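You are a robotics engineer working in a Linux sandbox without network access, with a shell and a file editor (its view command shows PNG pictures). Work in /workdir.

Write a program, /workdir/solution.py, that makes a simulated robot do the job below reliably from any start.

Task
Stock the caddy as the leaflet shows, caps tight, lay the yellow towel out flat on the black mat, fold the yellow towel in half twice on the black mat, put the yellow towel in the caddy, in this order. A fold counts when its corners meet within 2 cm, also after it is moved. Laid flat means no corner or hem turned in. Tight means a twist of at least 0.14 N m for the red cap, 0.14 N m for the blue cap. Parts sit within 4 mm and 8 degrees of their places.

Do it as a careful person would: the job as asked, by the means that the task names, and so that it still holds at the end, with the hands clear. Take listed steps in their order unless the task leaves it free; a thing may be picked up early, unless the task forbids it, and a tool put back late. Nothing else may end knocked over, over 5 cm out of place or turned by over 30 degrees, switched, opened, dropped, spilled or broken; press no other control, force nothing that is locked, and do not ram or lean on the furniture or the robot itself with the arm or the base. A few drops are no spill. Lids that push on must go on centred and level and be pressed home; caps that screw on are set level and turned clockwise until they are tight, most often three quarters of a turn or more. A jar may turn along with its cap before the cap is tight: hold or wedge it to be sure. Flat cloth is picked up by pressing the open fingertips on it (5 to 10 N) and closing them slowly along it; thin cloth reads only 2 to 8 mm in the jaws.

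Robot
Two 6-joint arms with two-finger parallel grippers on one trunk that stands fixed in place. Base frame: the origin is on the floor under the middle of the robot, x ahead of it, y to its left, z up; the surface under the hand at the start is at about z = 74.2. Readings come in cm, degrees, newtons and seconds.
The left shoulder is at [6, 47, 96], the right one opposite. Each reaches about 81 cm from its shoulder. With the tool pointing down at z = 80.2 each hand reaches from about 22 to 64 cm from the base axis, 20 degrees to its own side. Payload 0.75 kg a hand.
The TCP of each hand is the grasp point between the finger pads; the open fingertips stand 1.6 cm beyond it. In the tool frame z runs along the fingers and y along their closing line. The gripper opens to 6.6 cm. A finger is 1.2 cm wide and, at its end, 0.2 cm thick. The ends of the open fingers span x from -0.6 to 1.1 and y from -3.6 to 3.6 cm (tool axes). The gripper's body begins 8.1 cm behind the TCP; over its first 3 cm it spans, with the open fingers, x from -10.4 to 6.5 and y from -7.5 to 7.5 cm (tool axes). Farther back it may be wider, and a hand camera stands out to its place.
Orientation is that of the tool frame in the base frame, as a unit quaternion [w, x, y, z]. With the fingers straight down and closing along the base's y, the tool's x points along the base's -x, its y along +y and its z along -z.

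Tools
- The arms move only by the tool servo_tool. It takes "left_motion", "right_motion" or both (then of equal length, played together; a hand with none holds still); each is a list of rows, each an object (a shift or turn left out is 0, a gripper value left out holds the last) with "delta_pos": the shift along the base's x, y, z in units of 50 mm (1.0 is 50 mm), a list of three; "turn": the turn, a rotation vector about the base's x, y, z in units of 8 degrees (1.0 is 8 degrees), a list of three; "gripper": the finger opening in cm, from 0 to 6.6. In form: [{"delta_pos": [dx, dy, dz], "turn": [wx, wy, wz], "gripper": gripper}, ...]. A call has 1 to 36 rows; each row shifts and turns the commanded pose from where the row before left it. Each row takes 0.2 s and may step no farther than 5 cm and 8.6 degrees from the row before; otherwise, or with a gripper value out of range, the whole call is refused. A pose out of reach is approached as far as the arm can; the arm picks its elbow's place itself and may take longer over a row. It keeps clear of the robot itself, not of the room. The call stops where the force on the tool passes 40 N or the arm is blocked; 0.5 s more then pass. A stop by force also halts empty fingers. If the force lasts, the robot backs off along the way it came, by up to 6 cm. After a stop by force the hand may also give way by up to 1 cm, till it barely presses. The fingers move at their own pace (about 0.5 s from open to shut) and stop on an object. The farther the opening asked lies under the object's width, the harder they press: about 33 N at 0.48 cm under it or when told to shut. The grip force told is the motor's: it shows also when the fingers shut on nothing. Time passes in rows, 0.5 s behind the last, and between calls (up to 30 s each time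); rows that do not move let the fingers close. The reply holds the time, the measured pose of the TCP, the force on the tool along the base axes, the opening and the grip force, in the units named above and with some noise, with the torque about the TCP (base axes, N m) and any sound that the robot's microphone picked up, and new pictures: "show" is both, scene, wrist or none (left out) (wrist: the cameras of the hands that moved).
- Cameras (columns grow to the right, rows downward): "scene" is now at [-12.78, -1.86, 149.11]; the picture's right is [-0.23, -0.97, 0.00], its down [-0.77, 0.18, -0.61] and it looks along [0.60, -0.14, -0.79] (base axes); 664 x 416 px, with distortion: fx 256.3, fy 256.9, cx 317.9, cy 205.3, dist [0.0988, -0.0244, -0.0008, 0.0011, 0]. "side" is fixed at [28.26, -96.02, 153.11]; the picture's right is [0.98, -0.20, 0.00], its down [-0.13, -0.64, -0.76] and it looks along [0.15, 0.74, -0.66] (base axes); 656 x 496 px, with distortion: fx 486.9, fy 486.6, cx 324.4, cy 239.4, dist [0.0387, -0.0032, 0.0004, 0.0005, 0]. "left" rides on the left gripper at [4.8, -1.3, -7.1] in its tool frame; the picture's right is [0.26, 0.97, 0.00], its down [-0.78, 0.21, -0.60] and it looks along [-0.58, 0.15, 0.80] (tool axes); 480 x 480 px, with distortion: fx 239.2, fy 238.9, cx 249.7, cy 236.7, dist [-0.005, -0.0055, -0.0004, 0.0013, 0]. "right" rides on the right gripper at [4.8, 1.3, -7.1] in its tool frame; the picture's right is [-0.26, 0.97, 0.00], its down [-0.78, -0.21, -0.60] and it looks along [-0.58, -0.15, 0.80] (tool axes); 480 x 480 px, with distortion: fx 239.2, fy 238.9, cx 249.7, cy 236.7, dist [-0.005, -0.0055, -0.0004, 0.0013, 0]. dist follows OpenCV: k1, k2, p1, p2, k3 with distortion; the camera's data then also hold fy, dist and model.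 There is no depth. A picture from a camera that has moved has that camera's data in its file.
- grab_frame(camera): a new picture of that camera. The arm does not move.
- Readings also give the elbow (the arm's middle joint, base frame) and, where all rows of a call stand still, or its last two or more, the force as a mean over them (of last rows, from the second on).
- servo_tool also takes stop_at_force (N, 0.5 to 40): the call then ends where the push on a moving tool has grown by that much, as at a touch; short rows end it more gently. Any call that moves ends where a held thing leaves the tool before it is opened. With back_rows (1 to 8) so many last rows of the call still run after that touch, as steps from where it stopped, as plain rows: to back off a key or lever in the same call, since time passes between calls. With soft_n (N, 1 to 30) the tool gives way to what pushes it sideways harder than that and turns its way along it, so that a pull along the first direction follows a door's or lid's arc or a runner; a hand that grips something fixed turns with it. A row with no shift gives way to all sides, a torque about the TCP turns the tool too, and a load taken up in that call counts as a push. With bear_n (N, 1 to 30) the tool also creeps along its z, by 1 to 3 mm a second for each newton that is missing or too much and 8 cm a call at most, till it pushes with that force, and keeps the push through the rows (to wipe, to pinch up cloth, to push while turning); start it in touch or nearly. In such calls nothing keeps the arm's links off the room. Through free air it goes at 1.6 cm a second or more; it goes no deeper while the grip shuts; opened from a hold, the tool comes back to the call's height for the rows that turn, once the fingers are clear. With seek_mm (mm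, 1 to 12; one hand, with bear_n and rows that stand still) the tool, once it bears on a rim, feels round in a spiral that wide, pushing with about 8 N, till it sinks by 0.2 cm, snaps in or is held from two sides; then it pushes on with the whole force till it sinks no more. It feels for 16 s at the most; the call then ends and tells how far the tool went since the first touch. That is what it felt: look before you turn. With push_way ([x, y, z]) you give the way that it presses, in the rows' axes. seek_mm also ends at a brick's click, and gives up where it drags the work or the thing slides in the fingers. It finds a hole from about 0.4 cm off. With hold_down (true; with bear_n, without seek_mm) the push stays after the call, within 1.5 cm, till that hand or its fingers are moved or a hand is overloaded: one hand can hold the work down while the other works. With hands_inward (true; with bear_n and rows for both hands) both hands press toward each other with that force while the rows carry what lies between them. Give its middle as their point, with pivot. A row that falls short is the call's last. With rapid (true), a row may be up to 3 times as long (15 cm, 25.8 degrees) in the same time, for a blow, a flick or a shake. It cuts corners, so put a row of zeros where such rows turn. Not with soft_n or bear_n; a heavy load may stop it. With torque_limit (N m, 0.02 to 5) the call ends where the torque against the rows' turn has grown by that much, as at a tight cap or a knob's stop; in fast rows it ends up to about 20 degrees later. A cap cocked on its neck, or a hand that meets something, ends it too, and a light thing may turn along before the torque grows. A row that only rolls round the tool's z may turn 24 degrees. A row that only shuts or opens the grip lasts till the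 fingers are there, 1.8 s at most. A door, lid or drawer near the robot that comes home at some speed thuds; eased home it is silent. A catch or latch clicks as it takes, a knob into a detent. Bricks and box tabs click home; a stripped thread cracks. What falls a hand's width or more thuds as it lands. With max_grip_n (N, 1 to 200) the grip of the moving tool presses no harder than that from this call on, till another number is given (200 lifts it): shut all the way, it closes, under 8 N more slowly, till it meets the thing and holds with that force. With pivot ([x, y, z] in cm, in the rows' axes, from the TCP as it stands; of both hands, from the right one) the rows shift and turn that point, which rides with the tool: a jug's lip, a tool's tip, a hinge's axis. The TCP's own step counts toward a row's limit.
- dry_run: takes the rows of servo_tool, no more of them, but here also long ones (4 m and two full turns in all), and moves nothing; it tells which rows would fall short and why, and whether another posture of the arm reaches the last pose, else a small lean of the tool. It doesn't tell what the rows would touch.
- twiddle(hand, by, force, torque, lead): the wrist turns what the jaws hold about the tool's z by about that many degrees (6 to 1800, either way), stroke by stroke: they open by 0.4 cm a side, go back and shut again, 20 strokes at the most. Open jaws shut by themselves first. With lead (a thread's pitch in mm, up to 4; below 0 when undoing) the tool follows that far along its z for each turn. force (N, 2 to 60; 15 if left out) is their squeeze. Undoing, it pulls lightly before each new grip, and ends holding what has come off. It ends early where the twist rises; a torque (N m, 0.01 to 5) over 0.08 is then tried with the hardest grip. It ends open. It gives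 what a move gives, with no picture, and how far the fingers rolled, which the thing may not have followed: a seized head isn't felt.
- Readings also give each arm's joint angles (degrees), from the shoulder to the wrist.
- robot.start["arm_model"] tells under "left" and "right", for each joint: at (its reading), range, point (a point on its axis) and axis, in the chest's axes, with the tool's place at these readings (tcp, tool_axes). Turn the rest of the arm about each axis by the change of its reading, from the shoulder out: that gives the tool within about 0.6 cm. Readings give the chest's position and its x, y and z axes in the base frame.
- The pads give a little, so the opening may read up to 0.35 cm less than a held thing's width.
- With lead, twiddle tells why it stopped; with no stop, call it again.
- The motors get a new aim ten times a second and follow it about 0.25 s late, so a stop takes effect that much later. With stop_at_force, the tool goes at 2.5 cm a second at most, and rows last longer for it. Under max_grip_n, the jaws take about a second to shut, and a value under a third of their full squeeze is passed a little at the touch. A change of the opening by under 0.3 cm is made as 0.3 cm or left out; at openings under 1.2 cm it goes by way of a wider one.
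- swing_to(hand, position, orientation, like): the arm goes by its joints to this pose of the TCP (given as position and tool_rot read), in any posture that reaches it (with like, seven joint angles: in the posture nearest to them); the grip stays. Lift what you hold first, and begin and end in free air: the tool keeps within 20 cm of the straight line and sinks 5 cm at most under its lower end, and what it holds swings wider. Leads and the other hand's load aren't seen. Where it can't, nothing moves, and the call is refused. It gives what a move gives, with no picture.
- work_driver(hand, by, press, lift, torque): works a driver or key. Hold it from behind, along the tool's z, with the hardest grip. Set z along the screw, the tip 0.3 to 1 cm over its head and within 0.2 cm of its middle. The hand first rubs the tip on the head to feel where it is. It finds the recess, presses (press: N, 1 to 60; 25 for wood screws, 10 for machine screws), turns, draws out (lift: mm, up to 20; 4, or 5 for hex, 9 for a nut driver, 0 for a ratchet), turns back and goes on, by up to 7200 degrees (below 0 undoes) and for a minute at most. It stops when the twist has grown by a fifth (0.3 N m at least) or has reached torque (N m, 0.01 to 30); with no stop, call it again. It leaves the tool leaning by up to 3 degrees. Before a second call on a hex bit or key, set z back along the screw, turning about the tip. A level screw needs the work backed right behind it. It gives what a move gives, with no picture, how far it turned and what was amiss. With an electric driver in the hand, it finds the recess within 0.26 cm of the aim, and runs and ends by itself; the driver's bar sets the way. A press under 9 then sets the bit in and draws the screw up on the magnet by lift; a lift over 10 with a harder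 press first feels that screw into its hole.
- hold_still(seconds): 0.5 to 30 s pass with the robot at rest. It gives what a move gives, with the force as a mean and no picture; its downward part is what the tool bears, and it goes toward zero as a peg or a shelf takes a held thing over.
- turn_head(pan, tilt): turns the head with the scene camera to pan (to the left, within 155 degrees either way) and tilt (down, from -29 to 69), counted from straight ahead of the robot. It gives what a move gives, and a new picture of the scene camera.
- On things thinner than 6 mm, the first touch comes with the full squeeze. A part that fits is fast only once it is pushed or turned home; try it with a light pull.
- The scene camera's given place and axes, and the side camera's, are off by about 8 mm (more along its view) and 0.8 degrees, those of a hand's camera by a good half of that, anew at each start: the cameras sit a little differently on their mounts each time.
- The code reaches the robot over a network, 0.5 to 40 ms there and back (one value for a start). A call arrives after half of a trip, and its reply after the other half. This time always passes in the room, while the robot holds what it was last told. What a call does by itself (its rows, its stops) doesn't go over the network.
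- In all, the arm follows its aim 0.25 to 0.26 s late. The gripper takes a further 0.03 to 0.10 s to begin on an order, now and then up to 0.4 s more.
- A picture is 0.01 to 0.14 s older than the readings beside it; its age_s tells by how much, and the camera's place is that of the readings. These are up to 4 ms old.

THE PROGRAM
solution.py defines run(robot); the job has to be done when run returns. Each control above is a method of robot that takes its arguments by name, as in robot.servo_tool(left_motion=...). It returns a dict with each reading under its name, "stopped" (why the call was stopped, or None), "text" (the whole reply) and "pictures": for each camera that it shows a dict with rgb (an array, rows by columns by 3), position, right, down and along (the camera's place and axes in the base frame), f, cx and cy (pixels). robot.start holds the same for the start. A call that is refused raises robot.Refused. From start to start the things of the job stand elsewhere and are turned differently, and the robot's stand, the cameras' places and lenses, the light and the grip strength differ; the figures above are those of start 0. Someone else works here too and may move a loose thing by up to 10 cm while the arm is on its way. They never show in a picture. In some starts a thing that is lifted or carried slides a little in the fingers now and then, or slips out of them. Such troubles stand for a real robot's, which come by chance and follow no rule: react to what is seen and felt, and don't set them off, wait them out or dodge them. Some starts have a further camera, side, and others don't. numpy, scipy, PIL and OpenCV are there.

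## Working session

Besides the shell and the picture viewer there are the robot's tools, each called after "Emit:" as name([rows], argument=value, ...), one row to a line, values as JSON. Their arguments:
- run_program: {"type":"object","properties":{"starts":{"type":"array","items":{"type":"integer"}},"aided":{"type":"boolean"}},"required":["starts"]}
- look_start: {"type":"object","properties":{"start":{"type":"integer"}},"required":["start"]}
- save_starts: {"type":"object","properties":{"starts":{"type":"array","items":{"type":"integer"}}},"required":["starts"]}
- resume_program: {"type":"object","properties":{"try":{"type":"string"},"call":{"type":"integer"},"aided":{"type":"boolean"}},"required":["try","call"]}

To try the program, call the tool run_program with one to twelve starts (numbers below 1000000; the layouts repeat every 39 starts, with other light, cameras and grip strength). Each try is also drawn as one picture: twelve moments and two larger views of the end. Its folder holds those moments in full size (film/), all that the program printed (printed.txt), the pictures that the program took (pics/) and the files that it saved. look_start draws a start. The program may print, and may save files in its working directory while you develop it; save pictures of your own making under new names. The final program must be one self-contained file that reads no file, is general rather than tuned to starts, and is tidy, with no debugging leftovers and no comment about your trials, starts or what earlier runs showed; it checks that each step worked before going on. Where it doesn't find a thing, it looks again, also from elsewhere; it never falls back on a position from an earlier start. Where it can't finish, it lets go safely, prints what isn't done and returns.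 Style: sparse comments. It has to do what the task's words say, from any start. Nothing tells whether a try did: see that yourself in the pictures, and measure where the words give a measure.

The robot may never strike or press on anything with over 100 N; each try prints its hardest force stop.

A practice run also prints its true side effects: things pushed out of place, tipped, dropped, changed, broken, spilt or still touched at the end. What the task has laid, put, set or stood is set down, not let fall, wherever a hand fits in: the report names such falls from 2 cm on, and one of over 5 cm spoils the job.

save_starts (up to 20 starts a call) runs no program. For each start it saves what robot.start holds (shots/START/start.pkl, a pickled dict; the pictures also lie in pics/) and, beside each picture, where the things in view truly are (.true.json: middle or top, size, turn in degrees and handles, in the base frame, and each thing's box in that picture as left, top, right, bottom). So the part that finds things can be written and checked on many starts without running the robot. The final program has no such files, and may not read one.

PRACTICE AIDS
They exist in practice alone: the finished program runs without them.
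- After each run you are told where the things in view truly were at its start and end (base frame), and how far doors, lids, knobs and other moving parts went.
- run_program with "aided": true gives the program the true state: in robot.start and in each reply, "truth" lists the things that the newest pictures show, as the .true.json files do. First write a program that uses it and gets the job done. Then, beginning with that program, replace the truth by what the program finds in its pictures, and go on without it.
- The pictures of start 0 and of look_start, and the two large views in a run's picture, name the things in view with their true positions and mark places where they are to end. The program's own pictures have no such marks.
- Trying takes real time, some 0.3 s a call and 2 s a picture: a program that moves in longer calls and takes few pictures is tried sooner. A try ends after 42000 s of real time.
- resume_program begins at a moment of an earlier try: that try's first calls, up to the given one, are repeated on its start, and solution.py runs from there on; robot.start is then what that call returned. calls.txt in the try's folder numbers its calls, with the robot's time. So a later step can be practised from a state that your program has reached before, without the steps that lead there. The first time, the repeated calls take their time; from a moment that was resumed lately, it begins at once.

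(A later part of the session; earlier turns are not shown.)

Emit:
run_program(starts=[0,2,4,5,7,8,12,14,20,26,27,36], aided=true)

```text
start 0: the program ran to its end; ended at 779 s after 579 calls; force stops 0; side effects: none; picture: runs/059_start0/film.png
truly, at the start (base frame, cm): red sample bottle middle [42.7, 34.9, 78.3], turned 135.0 degrees; blue sample bottle middle [41.1, 21.8, 78.3], turned -28.0 degrees; red cap middle [26.6, 22.5, 74.8], turned 170.0 degrees; blue cap middle [32.8, 34.2, 74.8], turned -126.0 degrees; yellow towel middle [53.1, 29.8, 76.1], its own corners [[47.7, 30.5, 74.1], [47.2, 19.0, 74.1], [52.9, 20.0, 75.8], [55.8, 44.0, 74.1]], 20% lying open; black mat top [44.5, -8.0, 74.2], turned -90.0 degrees; caddy top [38.0, -44.5, 74.4], turned -90.0 degrees
truly, at the end (base frame, cm): red sample bottle middle [52.8, -38.6, 78.7], turned -140.0 degrees; blue sample bottle middle [52.7, -50.3, 78.7], turned 45.0 degrees; red cap middle [52.8, -38.6, 82.5], turned -73.0 degrees; blue cap middle [52.7, -50.3, 82.5], turned -62.0 degrees; yellow towel middle [49.7, 0.9, 74.4], its own corners [[33.6, -14.7, 74.3], [35.6, 14.8, 74.1], [65.5, 16.4, 75.1], [64.5, -14.5, 75.1]], 97% lying open; black mat top [44.5, -8.0, 74.2], turned -90.0 degrees; caddy top [38.2, -44.4, 74.4], turned -90.0 degrees; caddy middle [41.7, -44.4, 75.8], turned -90.0 degrees
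Not done: laying out, folding and stowing the towel (the towel doesn't come to lie flat).

start 2: the program ran to its end; ended at 1456 s after 1145 calls; force stops 0; side effects: none; picture: runs/059_start2/film.png
truly, at the start (base frame, cm): red sample bottle middle [35.7, 6.2, 78.4], turned -46.0 degrees; blue sample bottle middle [30.8, 28.3, 78.3], turned 47.0 degrees; red cap middle [38.0, 15.9, 74.8], turned 95.0 degrees; blue cap middle [29.0, 15.9, 74.8], turned -155.0 degrees; yellow towel middle [56.4, 17.7, 76.0], its own corners [[50.1, 17.0, 74.1], [53.8, 6.1, 74.1], [60.0, 9.1, 74.9], [57.8, 31.3, 74.1]], 22% lying open; black mat top [44.5, -18.0, 74.2], turned -90.0 degrees; caddy top [38.0, -54.5, 74.4], turned -90.0 degrees
truly, at the end (base frame, cm): red sample bottle middle [52.7, -48.7, 78.7], turned 54.0 degrees; blue sample bottle middle [52.7, -60.3, 78.7], turned 124.0 degrees; red cap middle [52.7, -48.7, 82.5], turned -174.0 degrees; blue cap middle [52.7, -60.3, 82.5], turned -58.0 degrees; yellow towel middle [37.3, -56.3, 76.1], its own corners [[30.1, -60.8, 74.5], [29.7, -61.9, 74.5], [28.5, -61.0, 74.5], [30.1, -61.4, 74.5]], 18% lying open; black mat top [44.5, -18.0, 74.2], turned -90.0 degrees; caddy top [38.2, -54.5, 74.4], turned -90.0 degrees; caddy middle [41.7, -54.5, 75.8], turned -90.0 degrees
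Not done: the corners of the second fold don't meet.

start 4: the program ran to its end; ended at 901 s after 671 calls; force stops 0; side effects: none; picture: runs/059_start4/film.png
truly, at the start (base frame, cm): red sample bottle middle [33.3, 25.0, 78.3], turned 37.0 degrees; blue sample bottle middle [41.6, 32.3, 78.3], turned -90.0 degrees; red cap middle [46.0, 18.0, 74.8], turned -131.0 degrees; blue cap middle [33.6, 36.6, 74.8], turned -18.0 degrees; yellow towel middle [57.4, 28.3, 76.0], its own corners [[51.9, 26.6, 74.1], [56.5, 15.9, 74.7], [59.7, 19.6, 74.9], [55.7, 43.0, 75.0]], 19% lying open; black mat top [44.5, -8.0, 74.2], turned -90.0 degrees; caddy top [38.0, -44.5, 74.4], turned -90.0 degrees
truly, at the end (base frame, cm): red sample bottle middle [52.7, -38.6, 78.7], turned 157.0 degrees; blue sample bottle middle [52.7, -50.3, 78.7], turned -13.0 degrees; red cap middle [52.7, -38.6, 82.5], turned -14.0 degrees; blue cap middle [52.7, -50.3, 82.5], turned 60.0 degrees; yellow towel middle [41.5, -40.1, 76.3], its own corners [[49.2, -28.3, 75.8], [43.8, -33.1, 74.1], [31.2, -52.1, 74.5], [30.4, -50.8, 75.3]], 25% lying open; black mat top [44.5, -8.0, 74.2], turned -90.0 degrees; caddy top [38.2, -44.5, 74.4], turned -90.0 degrees; caddy middle [41.7, -44.5, 75.8], turned -90.0 degrees
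Not done: the corners of the second fold don't meet; the towel doesn't lie evenly folded in the caddy.

start 5: the program ran to its end; ended at 876 s after 669 calls; force stops 0; side effects: none; picture: runs/059_start5/film.png
truly, at the start (base frame, cm): red sample bottle middle [30.6, 12.4, 78.3], turned 79.0 degrees; blue sample bottle middle [36.7, 20.4, 78.3], turned -44.0 degrees; red cap middle [39.5, 11.3, 74.8], turned -114.0 degrees; blue cap middle [38.3, 32.0, 74.8], turned -3.0 degrees; yellow towel middle [58.5, 22.6, 76.0], its own corners [[52.6, 23.1, 74.1], [54.1, 11.5, 74.1], [55.0, 14.3, 77.4], [60.0, 36.5, 74.1]], 21% lying open; black mat top [44.5, -18.0, 74.2], turned -90.0 degrees; caddy top [38.0, -54.5, 74.4], turned -90.0 degrees; caddy middle [41.5, -54.5, 75.8], turned -90.0 degrees
truly, at the end (base frame, cm): red sample bottle middle [52.8, -48.7, 78.7], turned -160.0 degrees; blue sample bottle middle [52.8, -60.3, 78.7], turned 52.0 degrees; red cap middle [52.8, -48.7, 82.5], turned -9.0 degrees; blue cap middle [52.8, -60.3, 82.5], turned 76.0 degrees; yellow towel middle [38.1, -48.6, 76.0], its own corners [[29.1, -63.6, 74.7], [31.6, -61.4, 75.1], [51.2, -42.8, 77.4], [49.7, -43.2, 77.7]], 31% lying open; black mat top [44.5, -18.0, 74.2], turned -90.0 degrees; caddy top [38.2, -54.5, 74.4], turned -90.0 degrees; caddy middle [41.7, -54.5, 75.8], turned -90.0 degrees
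Not done: the corners of the second fold don't meet; the towel doesn't lie evenly folded in the caddy.

start 7: the program ran to its end; ended at 791 s after 605 calls; force stops 0; side effects: none; picture: runs/059_start7/film.png
truly, at the start (base frame, cm): red sample bottle middle [34.0, 21.8, 78.3], turned -52.0 degrees; blue sample bottle middle [38.0, 33.0, 78.3], turned 41.0 degrees; red cap middle [49.2, 35.0, 74.8], turned 146.0 degrees; blue cap middle [43.6, 23.7, 74.8], turned -166.0 degrees; yellow towel middle [60.9, 28.4, 76.2], its own corners [[54.8, 28.2, 74.1], [56.4, 17.8, 74.1], [58.9, 20.5, 75.8], [63.0, 41.9, 74.1]], 19% lying open; black mat top [49.5, -8.0, 74.2], turned -90.0 degrees; caddy top [43.0, -44.5, 74.4], turned -90.0 degrees
truly, at the end (base frame, cm): red sample bottle middle [57.7, -38.6, 78.7], turned 81.0 degrees; blue sample bottle middle [57.7, -50.2, 78.7], turned 133.0 degrees; red cap middle [57.7, -38.6, 82.5], turned -107.0 degrees; blue cap middle [57.7, -50.2, 82.5], turned -65.0 degrees; yellow towel middle [41.7, -46.3, 76.0], its own corners [[35.8, -52.7, 74.9], [34.4, -50.8, 75.8], [34.7, -48.3, 74.7], [37.0, -52.8, 74.7]], 15% lying open; black mat top [49.5, -8.0, 74.2], turned -90.0 degrees; caddy top [43.2, -44.5, 74.4], turned -90.0 degrees; caddy middle [46.7, -44.5, 75.8], turned -90.0 degrees
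Done.

start 8: the program ran to its end; ended at 805 s after 616 calls; force stops 0; side effects: none; picture: runs/059_start8/film.png
truly, at the start (base frame, cm): red sample bottle middle [36.5, 0.7, 78.4], turned 18.0 degrees; blue sample bottle middle [35.2, 7.9, 78.3], turned 170.0 degrees; red cap middle [38.9, 21.9, 74.8], turned -73.0 degrees; blue cap middle [28.2, 10.4, 74.8], turned 176.0 degrees; yellow towel middle [52.5, 14.6, 76.3], its own corners [[46.6, 14.2, 74.1], [47.8, 3.9, 74.1], [52.8, 5.5, 76.4], [52.8, 26.1, 76.3]], 17% lying open; black mat top [44.5, -23.0, 74.2], turned -90.0 degrees; caddy top [38.0, -59.5, 74.4], turned -90.0 degrees; caddy middle [41.5, -59.5, 75.8], turned -90.0 degrees
truly, at the end (base frame, cm): red sample bottle middle [52.7, -53.7, 78.7], turned 147.0 degrees; blue sample bottle middle [52.7, -65.3, 78.7], turned -101.0 degrees; red cap middle [52.7, -53.7, 82.5], turned 24.0 degrees; blue cap middle [52.7, -65.3, 82.5], turned -92.0 degrees; yellow towel middle [38.7, -58.3, 75.9], its own corners [[28.7, -66.7, 74.6], [36.9, -45.5, 74.6], [29.6, -66.8, 74.5], [29.9, -65.9, 74.7]], 25% lying open; black mat top [44.5, -23.0, 74.2], turned -90.0 degrees; caddy top [38.2, -59.5, 74.4], turned -90.0 degrees; caddy middle [41.7, -59.5, 75.8], turned -90.0 degrees
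Not done: the towel doesn't lie evenly folded in the caddy.

start 12: the program ran to its end; ended at 817 s after 637 calls; force stops 0; side effects: none; picture: runs/059_start12/film.png
truly, at the start (base frame, cm): red sample bottle middle [37.9, 13.8, 78.3], turned -33.0 degrees; blue sample bottle middle [36.9, 23.5, 78.3], turned -19.0 degrees; red cap middle [26.9, 14.1, 74.8], turned 46.0 degrees; blue cap middle [45.5, 8.1, 74.8], turned -168.0 degrees; yellow towel middle [59.1, 20.9, 76.0], its own corners [[52.9, 22.0, 74.1], [53.7, 11.3, 74.1], [56.6, 12.4, 75.0], [63.5, 33.5, 75.5]], 19% lying open; black mat top [44.5, -18.0, 74.2], turned -90.0 degrees; caddy top [38.0, -54.5, 74.4], turned -90.0 degrees; caddy middle [41.5, -54.5, 75.8], turned -90.0 degrees
truly, at the end (base frame, cm): red sample bottle middle [52.8, -48.7, 78.7], turned 53.0 degrees; blue sample bottle middle [52.8, -60.2, 78.7], turned 63.0 degrees; red cap middle [52.8, -48.7, 82.5], turned 155.0 degrees; blue cap middle [52.8, -60.2, 82.5], turned -78.0 degrees; yellow towel middle [37.5, -56.3, 76.1], its own corners [[31.0, -63.2, 74.5], [32.6, -63.6, 74.5], [29.2, -61.5, 75.8], [29.1, -62.9, 74.5]], 19% lying open; black mat top [44.5, -18.0, 74.2], turned -90.0 degrees; caddy top [38.3, -54.5, 74.4], turned -90.0 degrees; caddy middle [41.8, -54.5, 75.8], turned -90.0 degrees
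Done.

start 14: the program ran to its end; ended at 952 s after 755 calls; force stops 0; side effects: none; picture: runs/059_start14/film.png
truly, at the start (base frame, cm): red sample bottle middle [44.0, 35.6, 78.3], turned 144.0 degrees; blue sample bottle middle [36.8, 15.3, 78.3], turned 43.0 degrees; red cap middle [36.1, 39.0, 74.8], turned -126.0 degrees; blue cap middle [27.1, 20.3, 74.8], turned 170.0 degrees; yellow towel middle [58.7, 22.6, 76.0], its own corners [[52.9, 20.1, 74.1], [59.2, 10.7, 74.1], [63.2, 13.9, 74.1], [55.5, 37.1, 74.4]], 23% lying open; black mat top [44.5, -13.0, 74.2], turned -90.0 degrees; caddy top [38.0, -49.5, 74.4], turned -90.0 degrees
truly, at the end (base frame, cm): red sample bottle middle [52.8, -43.6, 78.7], turned -142.0 degrees; blue sample bottle middle [52.7, -55.3, 78.7], turned 140.0 degrees; red cap middle [52.8, -43.6, 82.5], turned -53.0 degrees; blue cap middle [52.7, -55.3, 82.5], turned -80.0 degrees; yellow towel middle [39.2, -42.0, 76.1], its own corners [[50.6, -36.3, 74.5], [50.2, -38.0, 77.4], [31.9, -56.8, 74.5], [31.0, -55.3, 75.8]], 29% lying open; black mat top [44.5, -13.0, 74.2], turned -90.0 degrees; caddy top [38.2, -49.5, 74.4], turned -90.0 degrees; caddy middle [41.7, -49.5, 75.8], turned -90.0 degrees
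Not done: the corners of the second fold don't meet; the towel doesn't lie evenly folded in the caddy.

start 20: the program ran to its end; ended at 982 s after 766 calls; force stops 0; side effects: none; picture: runs/059_start20/film.png
truly, at the start (base frame, cm): red sample bottle middle [27.9, 6.1, 78.3], turned 79.0 degrees; blue sample bottle middle [40.9, 20.6, 78.3], turned 6.0 degrees; red cap middle [41.6, 4.1, 74.8], turned -142.0 degrees; blue cap middle [40.2, 13.6, 74.8], turned 116.0 degrees; yellow towel middle [58.5, 14.8, 76.1], its own corners [[52.4, 14.6, 74.1], [54.2, 3.3, 74.1], [57.4, 5.9, 78.8], [61.2, 29.0, 74.1]], 21% lying open; black mat top [44.5, -23.0, 74.2], turned -90.0 degrees; caddy top [38.0, -59.5, 74.4], turned -90.0 degrees; caddy middle [41.5, -59.5, 75.8], turned -90.0 degrees
truly, at the end (base frame, cm): red sample bottle middle [52.8, -53.7, 78.7], turned -160.0 degrees; blue sample bottle middle [52.7, -65.3, 78.7], turned 86.0 degrees; red cap middle [52.8, -53.7, 82.5], turned -32.0 degrees; blue cap middle [52.7, -65.3, 82.5], turned -172.0 degrees; yellow towel middle [35.2, -62.1, 75.4], its own corners [[27.4, -68.1, 74.7], [29.5, -67.9, 74.5], [30.1, -68.1, 74.5], [27.8, -67.4, 76.7]], 22% lying open; black mat top [44.5, -23.0, 74.2], turned -90.0 degrees; caddy top [38.2, -59.5, 74.4], turned -90.0 degrees; caddy middle [41.7, -59.5, 75.8], turned -90.0 degrees
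Not done: the corners of the second fold don't meet.

start 26: the program ran to its end; ended at 1126 s after 846 calls; force stops 0; side effects: none; picture: runs/059_start26/film.png
truly, at the start (base frame, cm): red sample bottle middle [45.5, 9.1, 78.3], turned -8.0 degrees; blue sample bottle middle [42.4, 27.7, 78.3], turned -114.0 degrees; red cap middle [41.0, 18.7, 74.8], turned -18.0 degrees; blue cap middle [32.4, 16.0, 74.8], turned -156.0 degrees; yellow towel middle [64.1, 17.5, 76.0], its own corners [[57.9, 17.9, 74.1], [59.8, 6.8, 74.1], [61.4, 10.0, 76.3], [67.3, 31.7, 74.2]], 19% lying open; black mat top [49.5, -18.0, 74.2], turned -90.0 degrees; caddy top [43.0, -54.5, 74.4], turned -90.0 degrees
truly, at the end (base frame, cm): red sample bottle middle [57.8, -48.6, 78.7], turned 109.0 degrees; blue sample bottle middle [57.7, -60.3, 78.7], turned -26.0 degrees; red cap middle [57.8, -48.6, 82.5], turned 91.0 degrees; blue cap middle [57.7, -60.3, 82.5], turned -49.0 degrees; yellow towel middle [40.9, -57.2, 75.7], its own corners [[36.4, -63.6, 74.5], [35.7, -62.2, 74.5], [33.8, -63.1, 75.6], [35.7, -63.3, 74.5]], 22% lying open; black mat top [49.5, -18.0, 74.2], turned -90.0 degrees; caddy top [43.2, -54.5, 74.4], turned -90.0 degrees; caddy middle [46.7, -54.5, 75.8], turned -90.0 degrees
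Not done: the corners of the second fold don't meet.

start 27: the program ran to its end; ended at 1261 s after 1011 calls; force stops 0; side effects: none; picture: runs/059_start27/film.png
truly, at the start (base frame, cm): red sample bottle middle [41.4, 20.5, 78.3], turned -48.0 degrees; blue sample bottle middle [28.3, 37.1, 78.3], turned -22.0 degrees; red cap middle [39.0, 41.6, 74.8], turned 138.0 degrees; blue cap middle [28.1, 18.9, 74.8], turned 165.0 degrees; yellow towel middle [52.6, 31.1, 76.2], its own corners [[46.6, 30.0, 74.1], [52.2, 20.9, 74.1], [54.8, 21.6, 76.7], [52.8, 44.8, 74.2]], 21% lying open; black mat top [44.5, -8.0, 74.2], turned -90.0 degrees; caddy top [38.0, -44.5, 74.4], turned -90.0 degrees
truly, at the end (base frame, cm): red sample bottle middle [52.7, -38.6, 78.7], turned 62.0 degrees; blue sample bottle middle [52.7, -50.2, 78.7], turned 56.0 degrees; red cap middle [52.7, -38.6, 82.5], turned -138.0 degrees; blue cap middle [52.7, -50.2, 82.5], turned -86.0 degrees; yellow towel middle [46.5, -13.3, 74.7], its own corners [[62.8, -20.0, 74.7], [32.4, -21.2, 77.1], [32.2, -21.0, 76.7], [62.1, -20.1, 74.3]], 47% lying open; black mat top [44.5, -8.0, 74.2], turned -90.0 degrees; caddy top [38.2, -44.4, 74.4], turned -90.0 degrees; caddy middle [41.7, -44.4, 75.8], turned -90.0 degrees
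Not done: laying out, folding and stowing the towel (the towel is not where it was).

start 36: the program ran to its end; ended at 941 s after 739 calls; force stops 0; side effects: none; picture: runs/059_start36/film.png
truly, at the start (base frame, cm): red sample bottle middle [45.5, 17.7, 78.3], turned -88.0 degrees; blue sample bottle middle [41.1, 28.4, 78.3], turned -121.0 degrees; red cap middle [37.5, 18.4, 74.8], turned 89.0 degrees; blue cap middle [31.8, 11.8, 74.8], turned 22.0 degrees; yellow towel middle [59.9, 25.0, 76.0], its own corners [[54.1, 21.7, 74.1], [59.9, 13.2, 74.1], [65.6, 16.7, 74.1], [59.3, 38.2, 74.2]], 24% lying open; black mat top [49.5, -13.0, 74.2], turned -90.0 degrees; caddy top [43.0, -49.5, 74.4], turned -90.0 degrees
truly, at the end (base frame, cm): red sample bottle middle [57.9, -43.7, 78.7], turned 29.0 degrees; blue sample bottle middle [57.9, -55.2, 78.7], turned -38.0 degrees; red cap middle [57.9, -43.7, 82.5], turned -118.0 degrees; blue cap middle [57.9, -55.2, 82.5], turned 133.0 degrees; yellow towel middle [44.0, -48.4, 76.1], its own corners [[50.1, -37.8, 74.7], [36.3, -55.8, 74.8], [37.9, -59.3, 74.6], [36.6, -56.3, 76.8]], 22% lying open; black mat top [49.5, -13.0, 74.2], turned -90.0 degrees; caddy top [43.3, -49.5, 74.4], turned -90.0 degrees; caddy middle [46.8, -49.5, 75.8], turned -90.0 degrees
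Not done: the corners of the second fold don't meet; the towel doesn't lie evenly folded in the caddy.
```

```bash
cd /workdir; cat dev/t73.py; for s in 0 2 4 5 7 8 12 14 20 26 27 36; do echo "== $s"; grep -E " (OPT|FAIL|verify|errors|LATE|EXC)" runs/059_start$s/notes.txt | cut -c1-110; done
```

```text
import sys,re,json,glob,numpy as np,itertools
def own(l):
    m=re.search(r'own (\[\[.*\]\])',l); return np.array(json.loads(m.group(1))) if m else None
f=lambda v:'(%4.1f %4.1f)'%(v[0],v[1])
for d in sorted(glob.glob(f'runs/{sys.argv[1]}_start*'),key=lambda s:int(s.split('start')[1])):
    if len(sys.argv)>2 and d.split('start')[1] not in sys.argv[2:]: continue
    L=open(d+'/notes.txt').read().split('\n'); ends=[i for i,l in enumerate(L) if ' ends ' in l]
    for e,nxt in zip(ends,ends[1:]+[len(L)]):
        nx=[i for i in range(e,len(L)) if '@survey' in L[i]][0]
        c=own(L[nx]); o=np.argsort(c[:,0]); near,far=o[:2],o[2:]
        ov=own(L[max(i for i in range(e) if '@over' in L[i])]); key=lambda k:ov[k,2]
        near=sorted(near,key=key); far=sorted(far,key=key); order=[far[0],far[1],near[1],near[0]]
        c=c[order]; print(d[5:],'strip',f(c[1]-c[0]),f(c[2]-c[3])); seen=False; n=0
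        for l in L[nx+1:nxt]:
            w=l.split()
            if len(w)<2 or w[1][0]!='@': continue
            if w[1]=='@freed' and w[2]=='right': seen=True
            if not seen or w[1] not in('@freed','@patted','@survey','@stowed','@ironed') or (w[1]=='@freed' and w[2]=='left'): continue
            c=own(l)[order]; sp=max(np.linalg.norm((a-b)[:2]) for a,b in itertools.combinations(c,2))
            if w[1]=='@survey' and n: continue
            n+=w[1]=='@survey'
            print(f'    {w[1]:8} {sp:.1f} L2-L1 {f(c[1]-c[0])} L3-L4 {f(c[2]-c[3])} L4-L1 {f(c[3]-c[0])} z',np.round(c[:,2]-74,1))
== 0
244 OPT {'rounds': 20, 'late': 330, 'order': 1, 'again': 800}
338 FAIL the towel doesn't open
578 LATE
578 FAIL the towel doesn't come to lie flat
== 2
245 OPT {'rounds': 20, 'late': 330, 'order': 1, 'again': 800}
455 verify True the corners of the first fold don't meet 17 584.10
466 verify True the corners of the first fold don't meet 17 594.10
604 errors 1.86 5.87
604 verify False the corners of the second fold don't meet 17 773.20
604 FAIL the corners of the second fold don't meet
703 FAIL no corner of the towel is found
865 LATE
924 verify True the corners of the first fold don't meet 13 1181.30
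935 verify True the corners of the first fold don't meet 13 1194.10
1104 errors 2.79 0.31
1104 verify False the corners of the second fold don't meet 13 1399.10
1145 verify True the towel doesn't lie evenly folded in the caddy 13 1456.00
== 4
243 OPT {'rounds': 20, 'late': 330, 'order': 1, 'again': 800}
484 verify True the corners of the first fold don't meet 17 641.50
495 verify True the corners of the first fold don't meet 17 652.30
630 errors 1.43 1.49
630 verify False the corners of the second fold don't meet 17 839.20
671 verify False the towel doesn't lie evenly folded in the caddy 17 901.20
== 5
253 OPT {'rounds': 20, 'late': 330, 'order': 1, 'again': 800}
485 verify True the corners of the first fold don't meet 17 638.30
496 verify True the corners of the first fold don't meet 17 648.70
628 errors 0.14 3.57
628 verify False the corners of the second fold don't meet 17 821.60
669 verify False the towel doesn't lie evenly folded in the caddy 17 876.20
== 7
242 OPT {'rounds': 20, 'late': 330, 'order': 1, 'again': 800}
436 verify True the corners of the first fold don't meet 17 573.00
460 verify True the corners of the first fold don't meet 17 597.40
564 errors 0.55 1.89
564 verify True the corners of the second fold don't meet 17 735.20
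605 verify True the towel doesn't lie evenly folded in the caddy 17 791.00
== 8
227 OPT {'rounds': 20, 'late': 330, 'order': 1, 'again': 800}
434 verify True the corners of the first fold don't meet 17 575.60
445 verify True the corners of the first fold don't meet 17 586.10
575 errors 0.45 1.82
575 verify True the corners of the second fold don't meet 17 749.80
616 verify False the towel doesn't lie evenly folded in the caddy 17 804.50
== 12
244 OPT {'rounds': 20, 'late': 330, 'order': -1, 'again': 800}
465 verify True the corners of the first fold don't meet 17 599.40
476 verify True the corners of the first fold don't meet 17 610.00
596 errors 0.26 1.78
596 verify True the corners of the second fold don't meet 17 762.70
637 verify True the towel doesn't lie evenly folded in the caddy 17 817.20
== 14
239 OPT {'rounds': 20, 'late': 330, 'order': -1, 'again': 800}
528 LATE
574 verify True the corners of the first fold don't meet 15 726.70
585 verify True the corners of the first fold don't meet 15 736.90
714 errors 0.43 4.66
714 verify False the corners of the second fold don't meet 15 895.50
755 verify False the towel doesn't lie evenly folded in the caddy 15 951.80
== 20
230 OPT {'rounds': 20, 'late': 330, 'order': 1, 'again': 800}
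420 FAIL the towel is not in the fingers
523 LATE
569 verify True the corners of the first fold don't meet 15 734.40
580 verify True the corners of the first fold don't meet 15 744.80
692 errors 0.27 2.49
692 verify False the corners of the second fold don't meet 15 887.70
766 verify True the towel doesn't lie evenly folded in the caddy 15 981.80
== 26
251 OPT {'rounds': 20, 'late': 330, 'order': 1, 'again': 800}
543 LATE
595 LATE
654 verify True the corners of the first fold don't meet 16 881.00
665 verify True the corners of the first fold don't meet 16 893.80
772 errors 0.36 3.03
772 verify False the corners of the second fold don't meet 16 1026.40
846 verify True the towel doesn't lie evenly folded in the caddy 16 1125.90
== 27
242 OPT {'rounds': 20, 'late': 330, 'order': 1, 'again': 800}
487 verify True the corners of the first fold don't meet 17 619.00
498 verify True the corners of the first fold don't meet 17 629.10
605 errors 0.30 2.06
605 verify False the corners of the second fold don't meet 17 760.80
605 FAIL the corners of the second fold don't meet
892 LATE
940 verify True the corners of the first fold don't meet 13 1180.00
951 verify True the corners of the first fold don't meet 13 1190.10
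1003 FAIL the towel is not where it was
== 36
247 OPT {'rounds': 20, 'late': 330, 'order': -1, 'again': 800}
532 LATE
576 verify True the corners of the first fold don't meet 15 733.90
587 verify True the corners of the first fold don't meet 15 744.10
698 errors 0.24 3.25
698 verify False the corners of the second fold don't meet 15 888.10
739 verify False the towel doesn't lie evenly folded in the caddy 15 941.30
```

```bash
cd /workdir; python3 dev/t73.py 059 2>&1 | cut -c1-130
```

```text
059_start2 strip (-0.1  1.0) (-0.2  0.2)
    @freed   11.2 L2-L1 ( 0.4  0.7) L3-L4 ( 3.8 -0.5) L4-L1 (-9.9  5.2) z [0.4 0.8 5.1 4.3]
    @ironed  9.8 L2-L1 ( 1.3  0.6) L3-L4 ( 9.0 -3.8) L4-L1 (-7.2  1.0) z [0.3 0.3 2.  1.5]
    @survey  9.0 L2-L1 ( 1.7  1.0) L3-L4 ( 8.4 -3.3) L4-L1 (-4.6  1.8) z [0.3 0.3 1.6 1.6]
    @freed   8.9 L2-L1 ( 3.2  3.7) L3-L4 (-1.0  1.2) L4-L1 ( 8.4 -2.9) z [0.4 0.3 0.8 4.9]
    @freed   20.8 L2-L1 ( 2.0  0.2) L3-L4 (-2.8 -0.6) L4-L1 ( 7.4 -19.4) z [0.3 0.3 0.3 0.3]
    @freed   45.3 L2-L1 (-1.3 -30.5) L3-L4 (-0.1 -31.7) L4-L1 (-32.4  2.5) z [0.1 1.  0.3 0.1]
    @freed   45.4 L2-L1 (-1.6 -32.2) L3-L4 (-0.4 -30.0) L4-L1 (-32.3  1.2) z [0.3 0.3 0.3 0.9]
    @ironed  45.4 L2-L1 (-1.6 -32.2) L3-L4 (-1.0 -30.6) L4-L1 (-32.3  1.2) z [0.3 0.3 0.3 0.9]
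059_start2 strip (-1.9 -1.0) ( 0.3 -1.0)
    @freed   31.8 L2-L1 (-1.8 -0.4) L3-L4 ( 0.8  0.1) L4-L1 (-31.8  1.5) z [0.6 0.3 2.2 1.1]
    @patted  31.8 L2-L1 (-1.8 -0.4) L3-L4 ( 1.2 -0.9) L4-L1 (-31.8  1.5) z [0.6 0.3 1.2 0.9]
    @freed   11.0 L2-L1 (-2.9 -0.5) L3-L4 ( 2.8 -3.3) L4-L1 (-10.8  2.2) z [0.7 0.3 5.3 4.8]
    @ironed  8.6 L2-L1 (-2.9 -0.5) L3-L4 ( 4.2 -3.3) L4-L1 (-8.6  0.1) z [0.7 0.3 1.9 1.8]
    @ironed  7.8 L2-L1 (-2.9 -0.5) L3-L4 ( 3.8 -2.4) L4-L1 (-7.7 -1.0) z [0.7 0.3 1.5 0.6]
    @survey  3.3 L2-L1 (-2.7  0.1) L3-L4 (-1.0 -2.2) L4-L1 (-1.3 -0.1) z [0.3 0.3 0.4 1.3]
    @freed   1.8 L2-L1 ( 0.4 -0.4) L3-L4 (-1.4  0.4) L4-L1 ( 0.0 -0.8) z [0.7 0.6 0.6 2.5]
    @patted  1.6 L2-L1 ( 0.0 -0.6) L3-L4 (-1.2  0.9) L4-L1 (-0.4 -1.1) z [0.5 0.5 0.5 0.5]
    @stowed  1.6 L2-L1 ( 0.0 -0.6) L3-L4 (-1.2  0.9) L4-L1 (-0.4 -1.1) z [0.5 0.5 0.5 0.5]
059_start4 strip (-0.9  0.3) (-0.3 -0.3)
    @freed   10.0 L2-L1 ( 0.1  0.5) L3-L4 ( 3.1 -3.5) L4-L1 (-7.6  6.5) z [0.4 0.6 5.2 5.3]
    @ironed  6.6 L2-L1 ( 1.9 -0.4) L3-L4 ( 6.5 -1.3) L4-L1 (-4.3  0.5) z [0.3 0.3 3.7 3.4]
    @survey  8.0 L2-L1 ( 1.2 -0.4) L3-L4 ( 4.8 -1.7) L4-L1 (-6.7  1.0) z [0.3 0.3 2.5 3.1]
    @freed   29.8 L2-L1 (-12.7 -18.9) L3-L4 (-18.2 -22.2) L4-L1 ( 5.3  4.8) z [0.1 0.5 3.  1.8]
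    @patted  29.8 L2-L1 (-12.6 -19.0) L3-L4 (-18.8 -22.5) L4-L1 ( 5.4  4.8) z [0.1 0.5 1.3 1.8]
    @stowed  29.8 L2-L1 (-12.6 -19.0) L3-L4 (-18.8 -22.5) L4-L1 ( 5.4  4.8) z [0.1 0.5 1.3 1.8]
059_start5 strip ( 0.5  0.2) ( 0.9  0.5)
    @freed   7.5 L2-L1 ( 0.6  0.2) L3-L4 ( 4.5  0.3) L4-L1 (-6.8  1.1) z [0.7 1.  2.7 4.1]
    @ironed  4.4 L2-L1 ( 1.0  0.2) L3-L4 ( 2.8  2.0) L4-L1 (-2.6 -2.4) z [0.4 0.5 1.1 3. ]
    @survey  3.4 L2-L1 ( 2.0  1.3) L3-L4 ( 2.9  1.7) L4-L1 (-0.7 -0.7) z [0.5 0.3 1.  3.2]
    @freed   29.9 L2-L1 ( 1.6  0.4) L3-L4 ( 2.4  1.7) L4-L1 (-20.3 -19.9) z [3.7 3.4 1.5 2.8]
    @patted  30.3 L2-L1 ( 1.5  0.4) L3-L4 ( 2.5  2.2) L4-L1 (-20.6 -20.4) z [3.7 3.4 1.1 0.7]
    @stowed  30.3 L2-L1 ( 1.5  0.4) L3-L4 ( 2.5  2.2) L4-L1 (-20.6 -20.4) z [3.7 3.4 1.1 0.7]
059_start7 strip (-0.8 -0.9) (-0.4  0.3)
    @freed   10.1 L2-L1 (-0.2 -0.2) L3-L4 ( 2.0 -1.6) L4-L1 (-8.7  5.2) z [0.7 0.7 5.2 4.6]
    @ironed  5.1 L2-L1 (-0.1 -0.4) L3-L4 ( 2.9  0.7) L4-L1 (-5.1  0.0) z [0.7 1.  3.6 2.3]
    @survey  4.9 L2-L1 (-0.1 -0.4) L3-L4 ( 2.1  0.8) L4-L1 (-4.9 -0.6) z [0.7 0.9 3.3 2.1]
    @freed   4.2 L2-L1 (-1.3  0.1) L3-L4 (-0.2 -1.7) L4-L1 (-1.4  4.0) z [1.1 1.7 3.7 0.8]
    @patted  5.1 L2-L1 (-1.2  0.1) L3-L4 (-0.3 -2.5) L4-L1 (-2.3  4.5) z [0.7 0.9 1.8 0.7]
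    @stowed  5.1 L2-L1 (-1.2  0.1) L3-L4 (-0.3 -2.5) L4-L1 (-2.3  4.5) z [0.7 0.9 1.8 0.7]
059_start8 strip ( 0.3  0.2) ( 0.7 -0.5)
    @freed   10.9 L2-L1 ( 0.9  0.2) L3-L4 ( 6.9 -5.7) L4-L1 (-7.7  6.9) z [0.8 0.7 1.6 1.4]
    @ironed  4.2 L2-L1 ( 1.0  0.3) L3-L4 ( 2.2 -1.6) L4-L1 (-2.8  2.0) z [0.7 0.6 1.  3.5]
    @survey  1.5 L2-L1 ( 1.5  0.0) L3-L4 (-0.3 -0.1) L4-L1 ( 0.3  0.1) z [0.5 0.4 1.  2.8]
    @freed   23.1 L2-L1 (-7.3 -21.2) L3-L4 ( 0.9  1.3) L4-L1 (-7.6 -21.8) z [0.6 0.6 1.8 2.1]
    @patted  22.7 L2-L1 (-7.3 -21.3) L3-L4 ( 1.2  0.8) L4-L1 (-8.2 -21.2) z [0.6 0.5 0.7 0.6]
    @stowed  22.7 L2-L1 (-7.3 -21.3) L3-L4 ( 1.2  0.8) L4-L1 (-8.2 -21.2) z [0.6 0.5 0.7 0.6]
059_start12 strip (-0.2 -0.1) (-0.3 -0.1)
    @freed   8.6 L2-L1 (-0.3 -0.2) L3-L4 ( 1.5 -1.7) L4-L1 (-7.9  3.5) z [0.3 0.9 4.8 2.8]
    @ironed  2.6 L2-L1 (-0.2 -0.2) L3-L4 ( 2.4 -1.1) L4-L1 (-2.6  0.5) z [0.3 0.7 0.9 3.2]
    @survey  1.9 L2-L1 (-0.2 -0.8) L3-L4 ( 1.6 -1.1) L4-L1 (-1.5 -0.3) z [0.3 0.4 0.7 2.9]
    @freed   2.0 L2-L1 (-1.4 -0.1) L3-L4 ( 0.0 -1.6) L4-L1 (-1.8  0.9) z [0.8 1.4 1.8 3.6]
    @patted  4.0 L2-L1 (-1.6  0.4) L3-L4 (-0.1 -1.4) L4-L1 (-3.4  2.1) z [0.5 0.5 0.5 1.8]
    @stowed  4.0 L2-L1 (-1.6  0.4) L3-L4 (-0.1 -1.4) L4-L1 (-3.4  2.1) z [0.5 0.5 0.5 1.8]
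059_start14 strip (-1.2  1.2) (-0.4  0.5)
    @freed   9.1 L2-L1 (-0.7  1.4) L3-L4 ( 9.1  0.1) L4-L1 (-8.4  2.5) z [0.3 0.5 2.2 2.9]
    @ironed  8.9 L2-L1 (-0.7  1.4) L3-L4 ( 8.6  2.3) L4-L1 (-7.7  0.6) z [0.3 0.5 2.2 1.3]
    @ironed  5.9 L2-L1 (-0.6  1.3) L3-L4 ( 5.4  2.4) L4-L1 (-4.3 -0.4) z [0.3 0.4 2.5 2.5]
    @survey  5.4 L2-L1 ( 0.2  1.7) L3-L4 ( 5.2  1.3) L4-L1 (-1.4  0.7) z [0.3 0.4 0.3 3. ]
    @freed   27.7 L2-L1 (-0.4 -1.7) L3-L4 ( 0.9 -2.0) L4-L1 (-19.6 -18.5) z [0.5 3.4 0.5 2.8]
    @patted  27.7 L2-L1 (-0.4 -1.7) L3-L4 ( 0.9 -1.5) L4-L1 (-19.6 -19.0) z [0.5 3.4 0.5 1.8]
    @stowed  27.7 L2-L1 (-0.4 -1.7) L3-L4 ( 0.9 -1.5) L4-L1 (-19.6 -19.0) z [0.5 3.4 0.5 1.8]
059_start20 strip (-0.6 -0.5) (-0.8 -0.4)
    @freed   5.8 L2-L1 (-1.2 -0.6) L3-L4 ( 3.2 -1.2) L4-L1 (-5.7  1.2) z [0.3 0.3 1.2 3.4]
    @ironed  5.8 L2-L1 (-1.2 -0.6) L3-L4 ( 4.0  0.6) L4-L1 (-5.8 -0.4) z [0.3 0.3 0.9 2.3]
    @ironed  5.0 L2-L1 (-1.1 -0.7) L3-L4 ( 3.5  1.1) L4-L1 (-4.8 -1.3) z [0.3 0.3 1.  2.1]
    @survey  3.1 L2-L1 ( 1.1  0.0) L3-L4 ( 2.9  1.2) L4-L1 (-0.2  0.1) z [0.3 0.3 0.7 2.3]
    @freed   2.3 L2-L1 ( 0.9  0.0) L3-L4 ( 2.2 -0.7) L4-L1 (-1.3  0.3) z [0.3 0.3 1.6 3.8]
    @patted  1.9 L2-L1 ( 1.2 -0.1) L3-L4 ( 0.7 -1.3) L4-L1 (-0.7  0.1) z [0.3 0.3 0.9 2.3]
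    @freed   2.0 L2-L1 ( 0.7 -0.1) L3-L4 ( 0.1 -1.0) L4-L1 (-1.0  0.9) z [0.5 0.5 1.4 3.3]
    @patted  2.7 L2-L1 (-0.6  0.2) L3-L4 (-0.4 -0.7) L4-L1 (-2.3  0.7) z [0.5 0.5 0.7 2.7]
    @stowed  2.7 L2-L1 (-0.6  0.2) L3-L4 (-0.4 -0.7) L4-L1 (-2.3  0.7) z [0.5 0.5 0.7 2.7]
059_start26 strip (-0.2  1.3) ( 0.6  0.5)
    @freed   6.5 L2-L1 ( 1.2  1.5) L3-L4 ( 1.3 -1.4) L4-L1 (-5.1  3.0) z [0.3 0.7 3.8 4.2]
    @ironed  3.6 L2-L1 ( 1.2  1.4) L3-L4 ( 0.5 -0.8) L4-L1 (-2.4  0.9) z [0.3 0.7 0.8 2.3]
    @survey  2.6 L2-L1 ( 2.0  1.3) L3-L4 ( 0.3 -0.6) L4-L1 (-0.3  0.2) z [0.3 0.4 1.  2.7]
    @freed   2.3 L2-L1 ( 1.8  1.5) L3-L4 ( 0.8 -0.3) L4-L1 ( 0.4  0.8) z [0.3 0.5 0.7 2.4]
    @patted  3.3 L2-L1 ( 2.4  1.8) L3-L4 ( 1.4  0.1) L4-L1 (-0.4  0.1) z [0.3 0.3 0.3 0.8]
    @freed   2.6 L2-L1 ( 0.2 -1.2) L3-L4 ( 1.7  0.7) L4-L1 (-1.6 -2.0) z [0.5 0.5 0.8 2.4]
    @patted  2.6 L2-L1 ( 0.7 -1.4) L3-L4 ( 1.9 -0.2) L4-L1 (-1.9 -0.9) z [0.5 0.5 0.5 1.6]
    @stowed  2.6 L2-L1 ( 0.7 -1.4) L3-L4 ( 1.9 -0.2) L4-L1 (-1.9 -0.9) z [0.5 0.5 0.5 1.6]
059_start27 strip (-0.3 -0.7) (-0.3 -0.4)
    @freed   3.0 L2-L1 ( 0.5  0.3) L3-L4 ( 0.7  0.6) L4-L1 (-2.4 -0.6) z [0.4 0.9 0.6 1.1]
    @ironed  2.6 L2-L1 ( 0.8  0.2) L3-L4 ( 0.4  0.8) L4-L1 (-1.2 -1.5) z [0.4 0.7 0.4 1.1]
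    @survey  2.6 L2-L1 ( 2.1  1.5) L3-L4 ( 0.3  0.5) L4-L1 ( 0.3  0.3) z [0.3 0.3 0.5 1. ]
    @freed   28.6 L2-L1 ( 5.8 14.1) L3-L4 (-6.9 18.5) L4-L1 ( 5.3 -14.5) z [1.1 0.3 0.3 0.1]
    @freed   28.0 L2-L1 (-3.8 23.4) L3-L4 (-1.8 23.1) L4-L1 ( 5.2 -3.1) z [0.3 0.3 0.3 0.3]
    @freed   40.4 L2-L1 (10.9 25.1) L3-L4 (-24.2 17.0) L4-L1 (20.2 -14.2) z [2.  2.  0.3 2.6]
    @freed   40.7 L2-L1 (27.1 -4.5) L3-L4 (30.8  1.5) L4-L1 (-3.9 -30.8) z [1.8 1.9 1.4 0.3]
    @ironed  40.7 L2-L1 (27.4 -4.9) L3-L4 (30.8  1.5) L4-L1 (-3.7 -31.1) z [1.2 1.7 1.4 0.3]
    @freed   45.5 L2-L1 (32.0  0.7) L3-L4 (29.7  1.8) L4-L1 ( 0.3 -31.9) z [1.1 0.3 1.5 0.7]
    @ironed  45.5 L2-L1 (32.0  0.7) L3-L4 (31.0  1.6) L4-L1 ( 0.2 -31.9) z [1.1 0.3 1.4 0.7]
    @freed   45.8 L2-L1 (32.2  0.4) L3-L4 (31.7  0.8) L4-L1 (-0.3 -31.9) z [0.8 0.3 1.7 0.7]
059_start27 strip ( 0.4  0.0) (-0.1  0.0)
    @freed   30.6 L2-L1 ( 0.7  0.1) L3-L4 ( 0.2 -0.2) L4-L1 (-29.9 -0.9) z [0.3 0.7 3.1 2.7]
059_start36 strip (-0.4  0.3) (-0.4  0.5)
    @freed   9.3 L2-L1 (-0.1  0.6) L3-L4 ( 9.0  0.3) L4-L1 (-8.5  3.7) z [0.3 1.8 4.  3.4]
    @ironed  6.4 L2-L1 (-0.1  0.6) L3-L4 ( 6.0  2.2) L4-L1 (-5.0  0.1) z [0.3 1.8 3.2 2.2]
    @survey  6.1 L2-L1 ( 2.5  1.6) L3-L4 ( 5.1  3.3) L4-L1 (-1.6  0.6) z [0.3 1.6 3.1 2.4]
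    @freed   24.8 L2-L1 (-13.6 -18.8) L3-L4 ( 0.8 -3.2) L4-L1 (-13.3 -18.2) z [0.7 1.  1.8 3.9]
    @patted  24.7 L2-L1 (-13.8 -18.0) L3-L4 ( 1.3 -3.0) L4-L1 (-13.5 -18.5) z [0.7 0.8 0.6 2.8]
    @stowed  24.7 L2-L1 (-13.8 -18.0) L3-L4 ( 1.3 -3.0) L4-L1 (-13.5 -18.5) z [0.7 0.8 0.6 2.8]
```

```bash
cd /workdir; cat dev/t63.py; grep -n "@" runs/059_start12/notes.txt | sed -n '/@creased/,$p' | cut -c1-150
```

```text
# usage: t63.py RUN tag:k,tag:k starts... : k-th snap with the tag after the last "@end" note ('find' = look before)
exec(open('/workdir/dev/lib.py').read())
fs=[];lab=[]
for s in sys.argv[3:]:
    r=Replay(f'{sys.argv[1]}_start{s}'); L=[l.split() for l in open(r.dir+'/notes.txt') if l.split()[0].isdigit()]
    k=next(i for i,w in enumerate(L) if w[1]=='@'+os.environ.get('FROM','end'))
    for tag in sys.argv[2].split(','):
        t,j=tag.split(':'); ws=[w for w in L[k:] if w[1]==t]; w=ws[int(j)] if len(ws)>int(j) else None
        c=[(n,c) for (n,c) in r.files if w and n==int(w[0])]
        fs.append(r.files[c[0]] if c else fs[-1]); lab.append(f'{s} {t} {w and w[0]}')
mont(fs,'v/a.png',int(os.environ.get('COLS',len(sys.argv[2].split(',')))),int(os.environ.get('W',320)),lab)
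291:510 @creased right open 0.51 top 76.1 own [[61.0,-18.0,75.3],[61.2,-17.8,74.3],[29.6,-17.6,74.3],[29.6,-17.4,75.9]]
295:520 @shut right open 0.47 top 77.1 own [[60.1,-18.6,74.9],[60.4,-18.4,74.3],[30.0,-15.2,74.3],[29.6,-16.0,77.0]]
298:523 @peeled 0.00 [29.90 -15.61 74.40] open 0.43 top 83.3 own [[60.0,-18.6,75.0],[60.3,-18.4,74.3],[33.4,-12.3,80.5],[33.1,-12.8,83.3]]
300:526 @leant right open 0.46 top 80.0 own [[59.7,-18.7,74.9],[59.9,-18.5,74.3],[29.9,-15.8,77.2],[29.6,-17.7,79.3]]
305:536 @shut left open 0.45 top 80.1 own [[59.5,-18.6,75.0],[59.8,-18.4,74.3],[29.8,-15.9,77.4],[29.6,-17.8,79.4]]
312:542 @end [50.18 -20.30 74.40] [1.61 1.56 0.00] [42.28 -15.79 74.40] 10.00 open 0.27 top 85.3 own [[49.7,-20.6,75.0],[50.0,-20.5,74.3],[38.4,-15.9,
315:547 @down left open 0.26 top 80.0 own [[49.7,-20.7,74.9],[50.0,-20.5,74.3],[41.5,-14.9,77.8],[41.2,-16.3,80.0]]
317:550 @freed left open 0.26 top 80.0 own [[49.7,-20.7,74.9],[50.0,-20.5,74.3],[41.8,-15.3,77.8],[41.5,-16.6,80.0]]
319:555 @down right open 0.26 top 79.2 own [[49.7,-20.7,75.0],[50.0,-20.5,74.3],[42.3,-15.5,76.9],[43.0,-16.4,79.2]]
321:558 @freed right open 0.26 top 78.8 own [[49.7,-20.7,74.9],[50.0,-20.5,74.3],[42.1,-17.0,76.8],[43.6,-18.7,78.8]]
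324:560 @sight right [44.97 -18.72 74.40] [50.15 -20.52 74.40] [49.68 -20.69 74.40] open 0.26 top 78.8 own [[49.7,-20.7,74.9],[50.0,-20.5,74.3],[42.1,
326:566 @anchored right open 0.26 top 78.7 own [[49.7,-20.7,74.9],[50.0,-20.5,74.3],[42.7,-16.7,75.6],[44.4,-18.9,78.7]]
328:568 @swept right open 0.26 top 76.6 own [[49.8,-20.7,74.4],[50.0,-20.5,74.3],[47.5,-20.2,76.6],[50.1,-20.7,74.6]]
329:570 @ironed right open 0.26 top 77.2 own [[49.8,-20.7,74.7],[50.0,-20.5,74.3],[47.4,-20.0,77.2],[49.8,-21.1,74.9]]
332:572 @sight right [47.12 -20.42 74.40] [50.15 -20.83 74.40] [49.38 -21.19 74.40] open 0.26 top 77.2 own [[49.8,-20.7,74.7],[50.0,-20.5,74.3],[47.4,
341:585 @sight right [50.07 -19.52 74.40] [51.15 -20.73 74.40] [50.88 -21.09 74.40] open 0.26 top 76.9 own [[50.2,-20.9,74.5],[50.0,-20.5,74.3],[49.7,
348:596 @sight right [48.92 -20.42 74.40] [50.14 -21.72 74.40] [49.68 -22.09 74.40] open 0.26 top 76.9 own [[49.8,-21.3,74.4],[50.0,-20.5,74.3],[48.5,
351:598 @survey 286.06 open 0.26 top 76.9 own [[49.8,-21.3,74.4],[50.0,-20.5,74.3],[48.5,-20.8,76.9],[50.1,-21.9,74.7]]
356:609 @shut right open 0.21 top 78.1 own [[50.1,-20.8,75.5],[50.2,-20.5,74.9],[49.1,-20.4,77.5],[50.3,-21.0,76.6]]
359:612 @peeled 0.00 [47.95 -19.61 74.40] open 0.17 top 82.5 own [[46.1,-17.5,79.9],[46.0,-17.2,79.0],[45.1,-17.2,81.9],[46.4,-17.6,80.9]]
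362:616 @hang  open 0.11 top 99.8 own [[43.0,-49.7,97.1],[43.3,-49.6,96.2],[43.3,-48.5,99.2],[42.7,-49.8,98.3]]
364:620 @down right open 0.16 top 79.6 own [[30.4,-62.7,76.3],[30.7,-62.6,75.2],[30.7,-61.5,78.5],[30.1,-62.8,77.6]]
366:623 @freed right open 0.18 top 79.1 own [[29.6,-62.3,75.4],[31.0,-62.2,74.8],[29.2,-61.3,77.6],[29.2,-62.9,75.8]]
368:631 @patted right open 0.19 top 78.8 own [[31.0,-63.2,74.5],[32.6,-63.6,74.5],[29.2,-61.5,75.8],[29.1,-62.9,74.5]]
371:633 @sight right [28.77 -63.06 74.40] [29.13 -63.74 74.40] [28.86 -63.17 74.40] open 0.19 top 78.8 own [[31.0,-63.2,74.5],[32.6,-63.6,74.5],[29.2,
372:635 @bay right open 0.19 top 78.8 own [[31.0,-63.2,74.5],[32.6,-63.6,74.5],[29.2,-61.5,75.8],[29.1,-62.9,74.5]]
373:637 @stowed 185.88 [-1.69 0.38 0.00] 10.13 0.76 open 0.19 top 78.8 own [[31.0,-63.2,74.5],[32.6,-63.6,74.5],[29.2,-61.5,75.8],[29.1,-62.9,74.5]]
```

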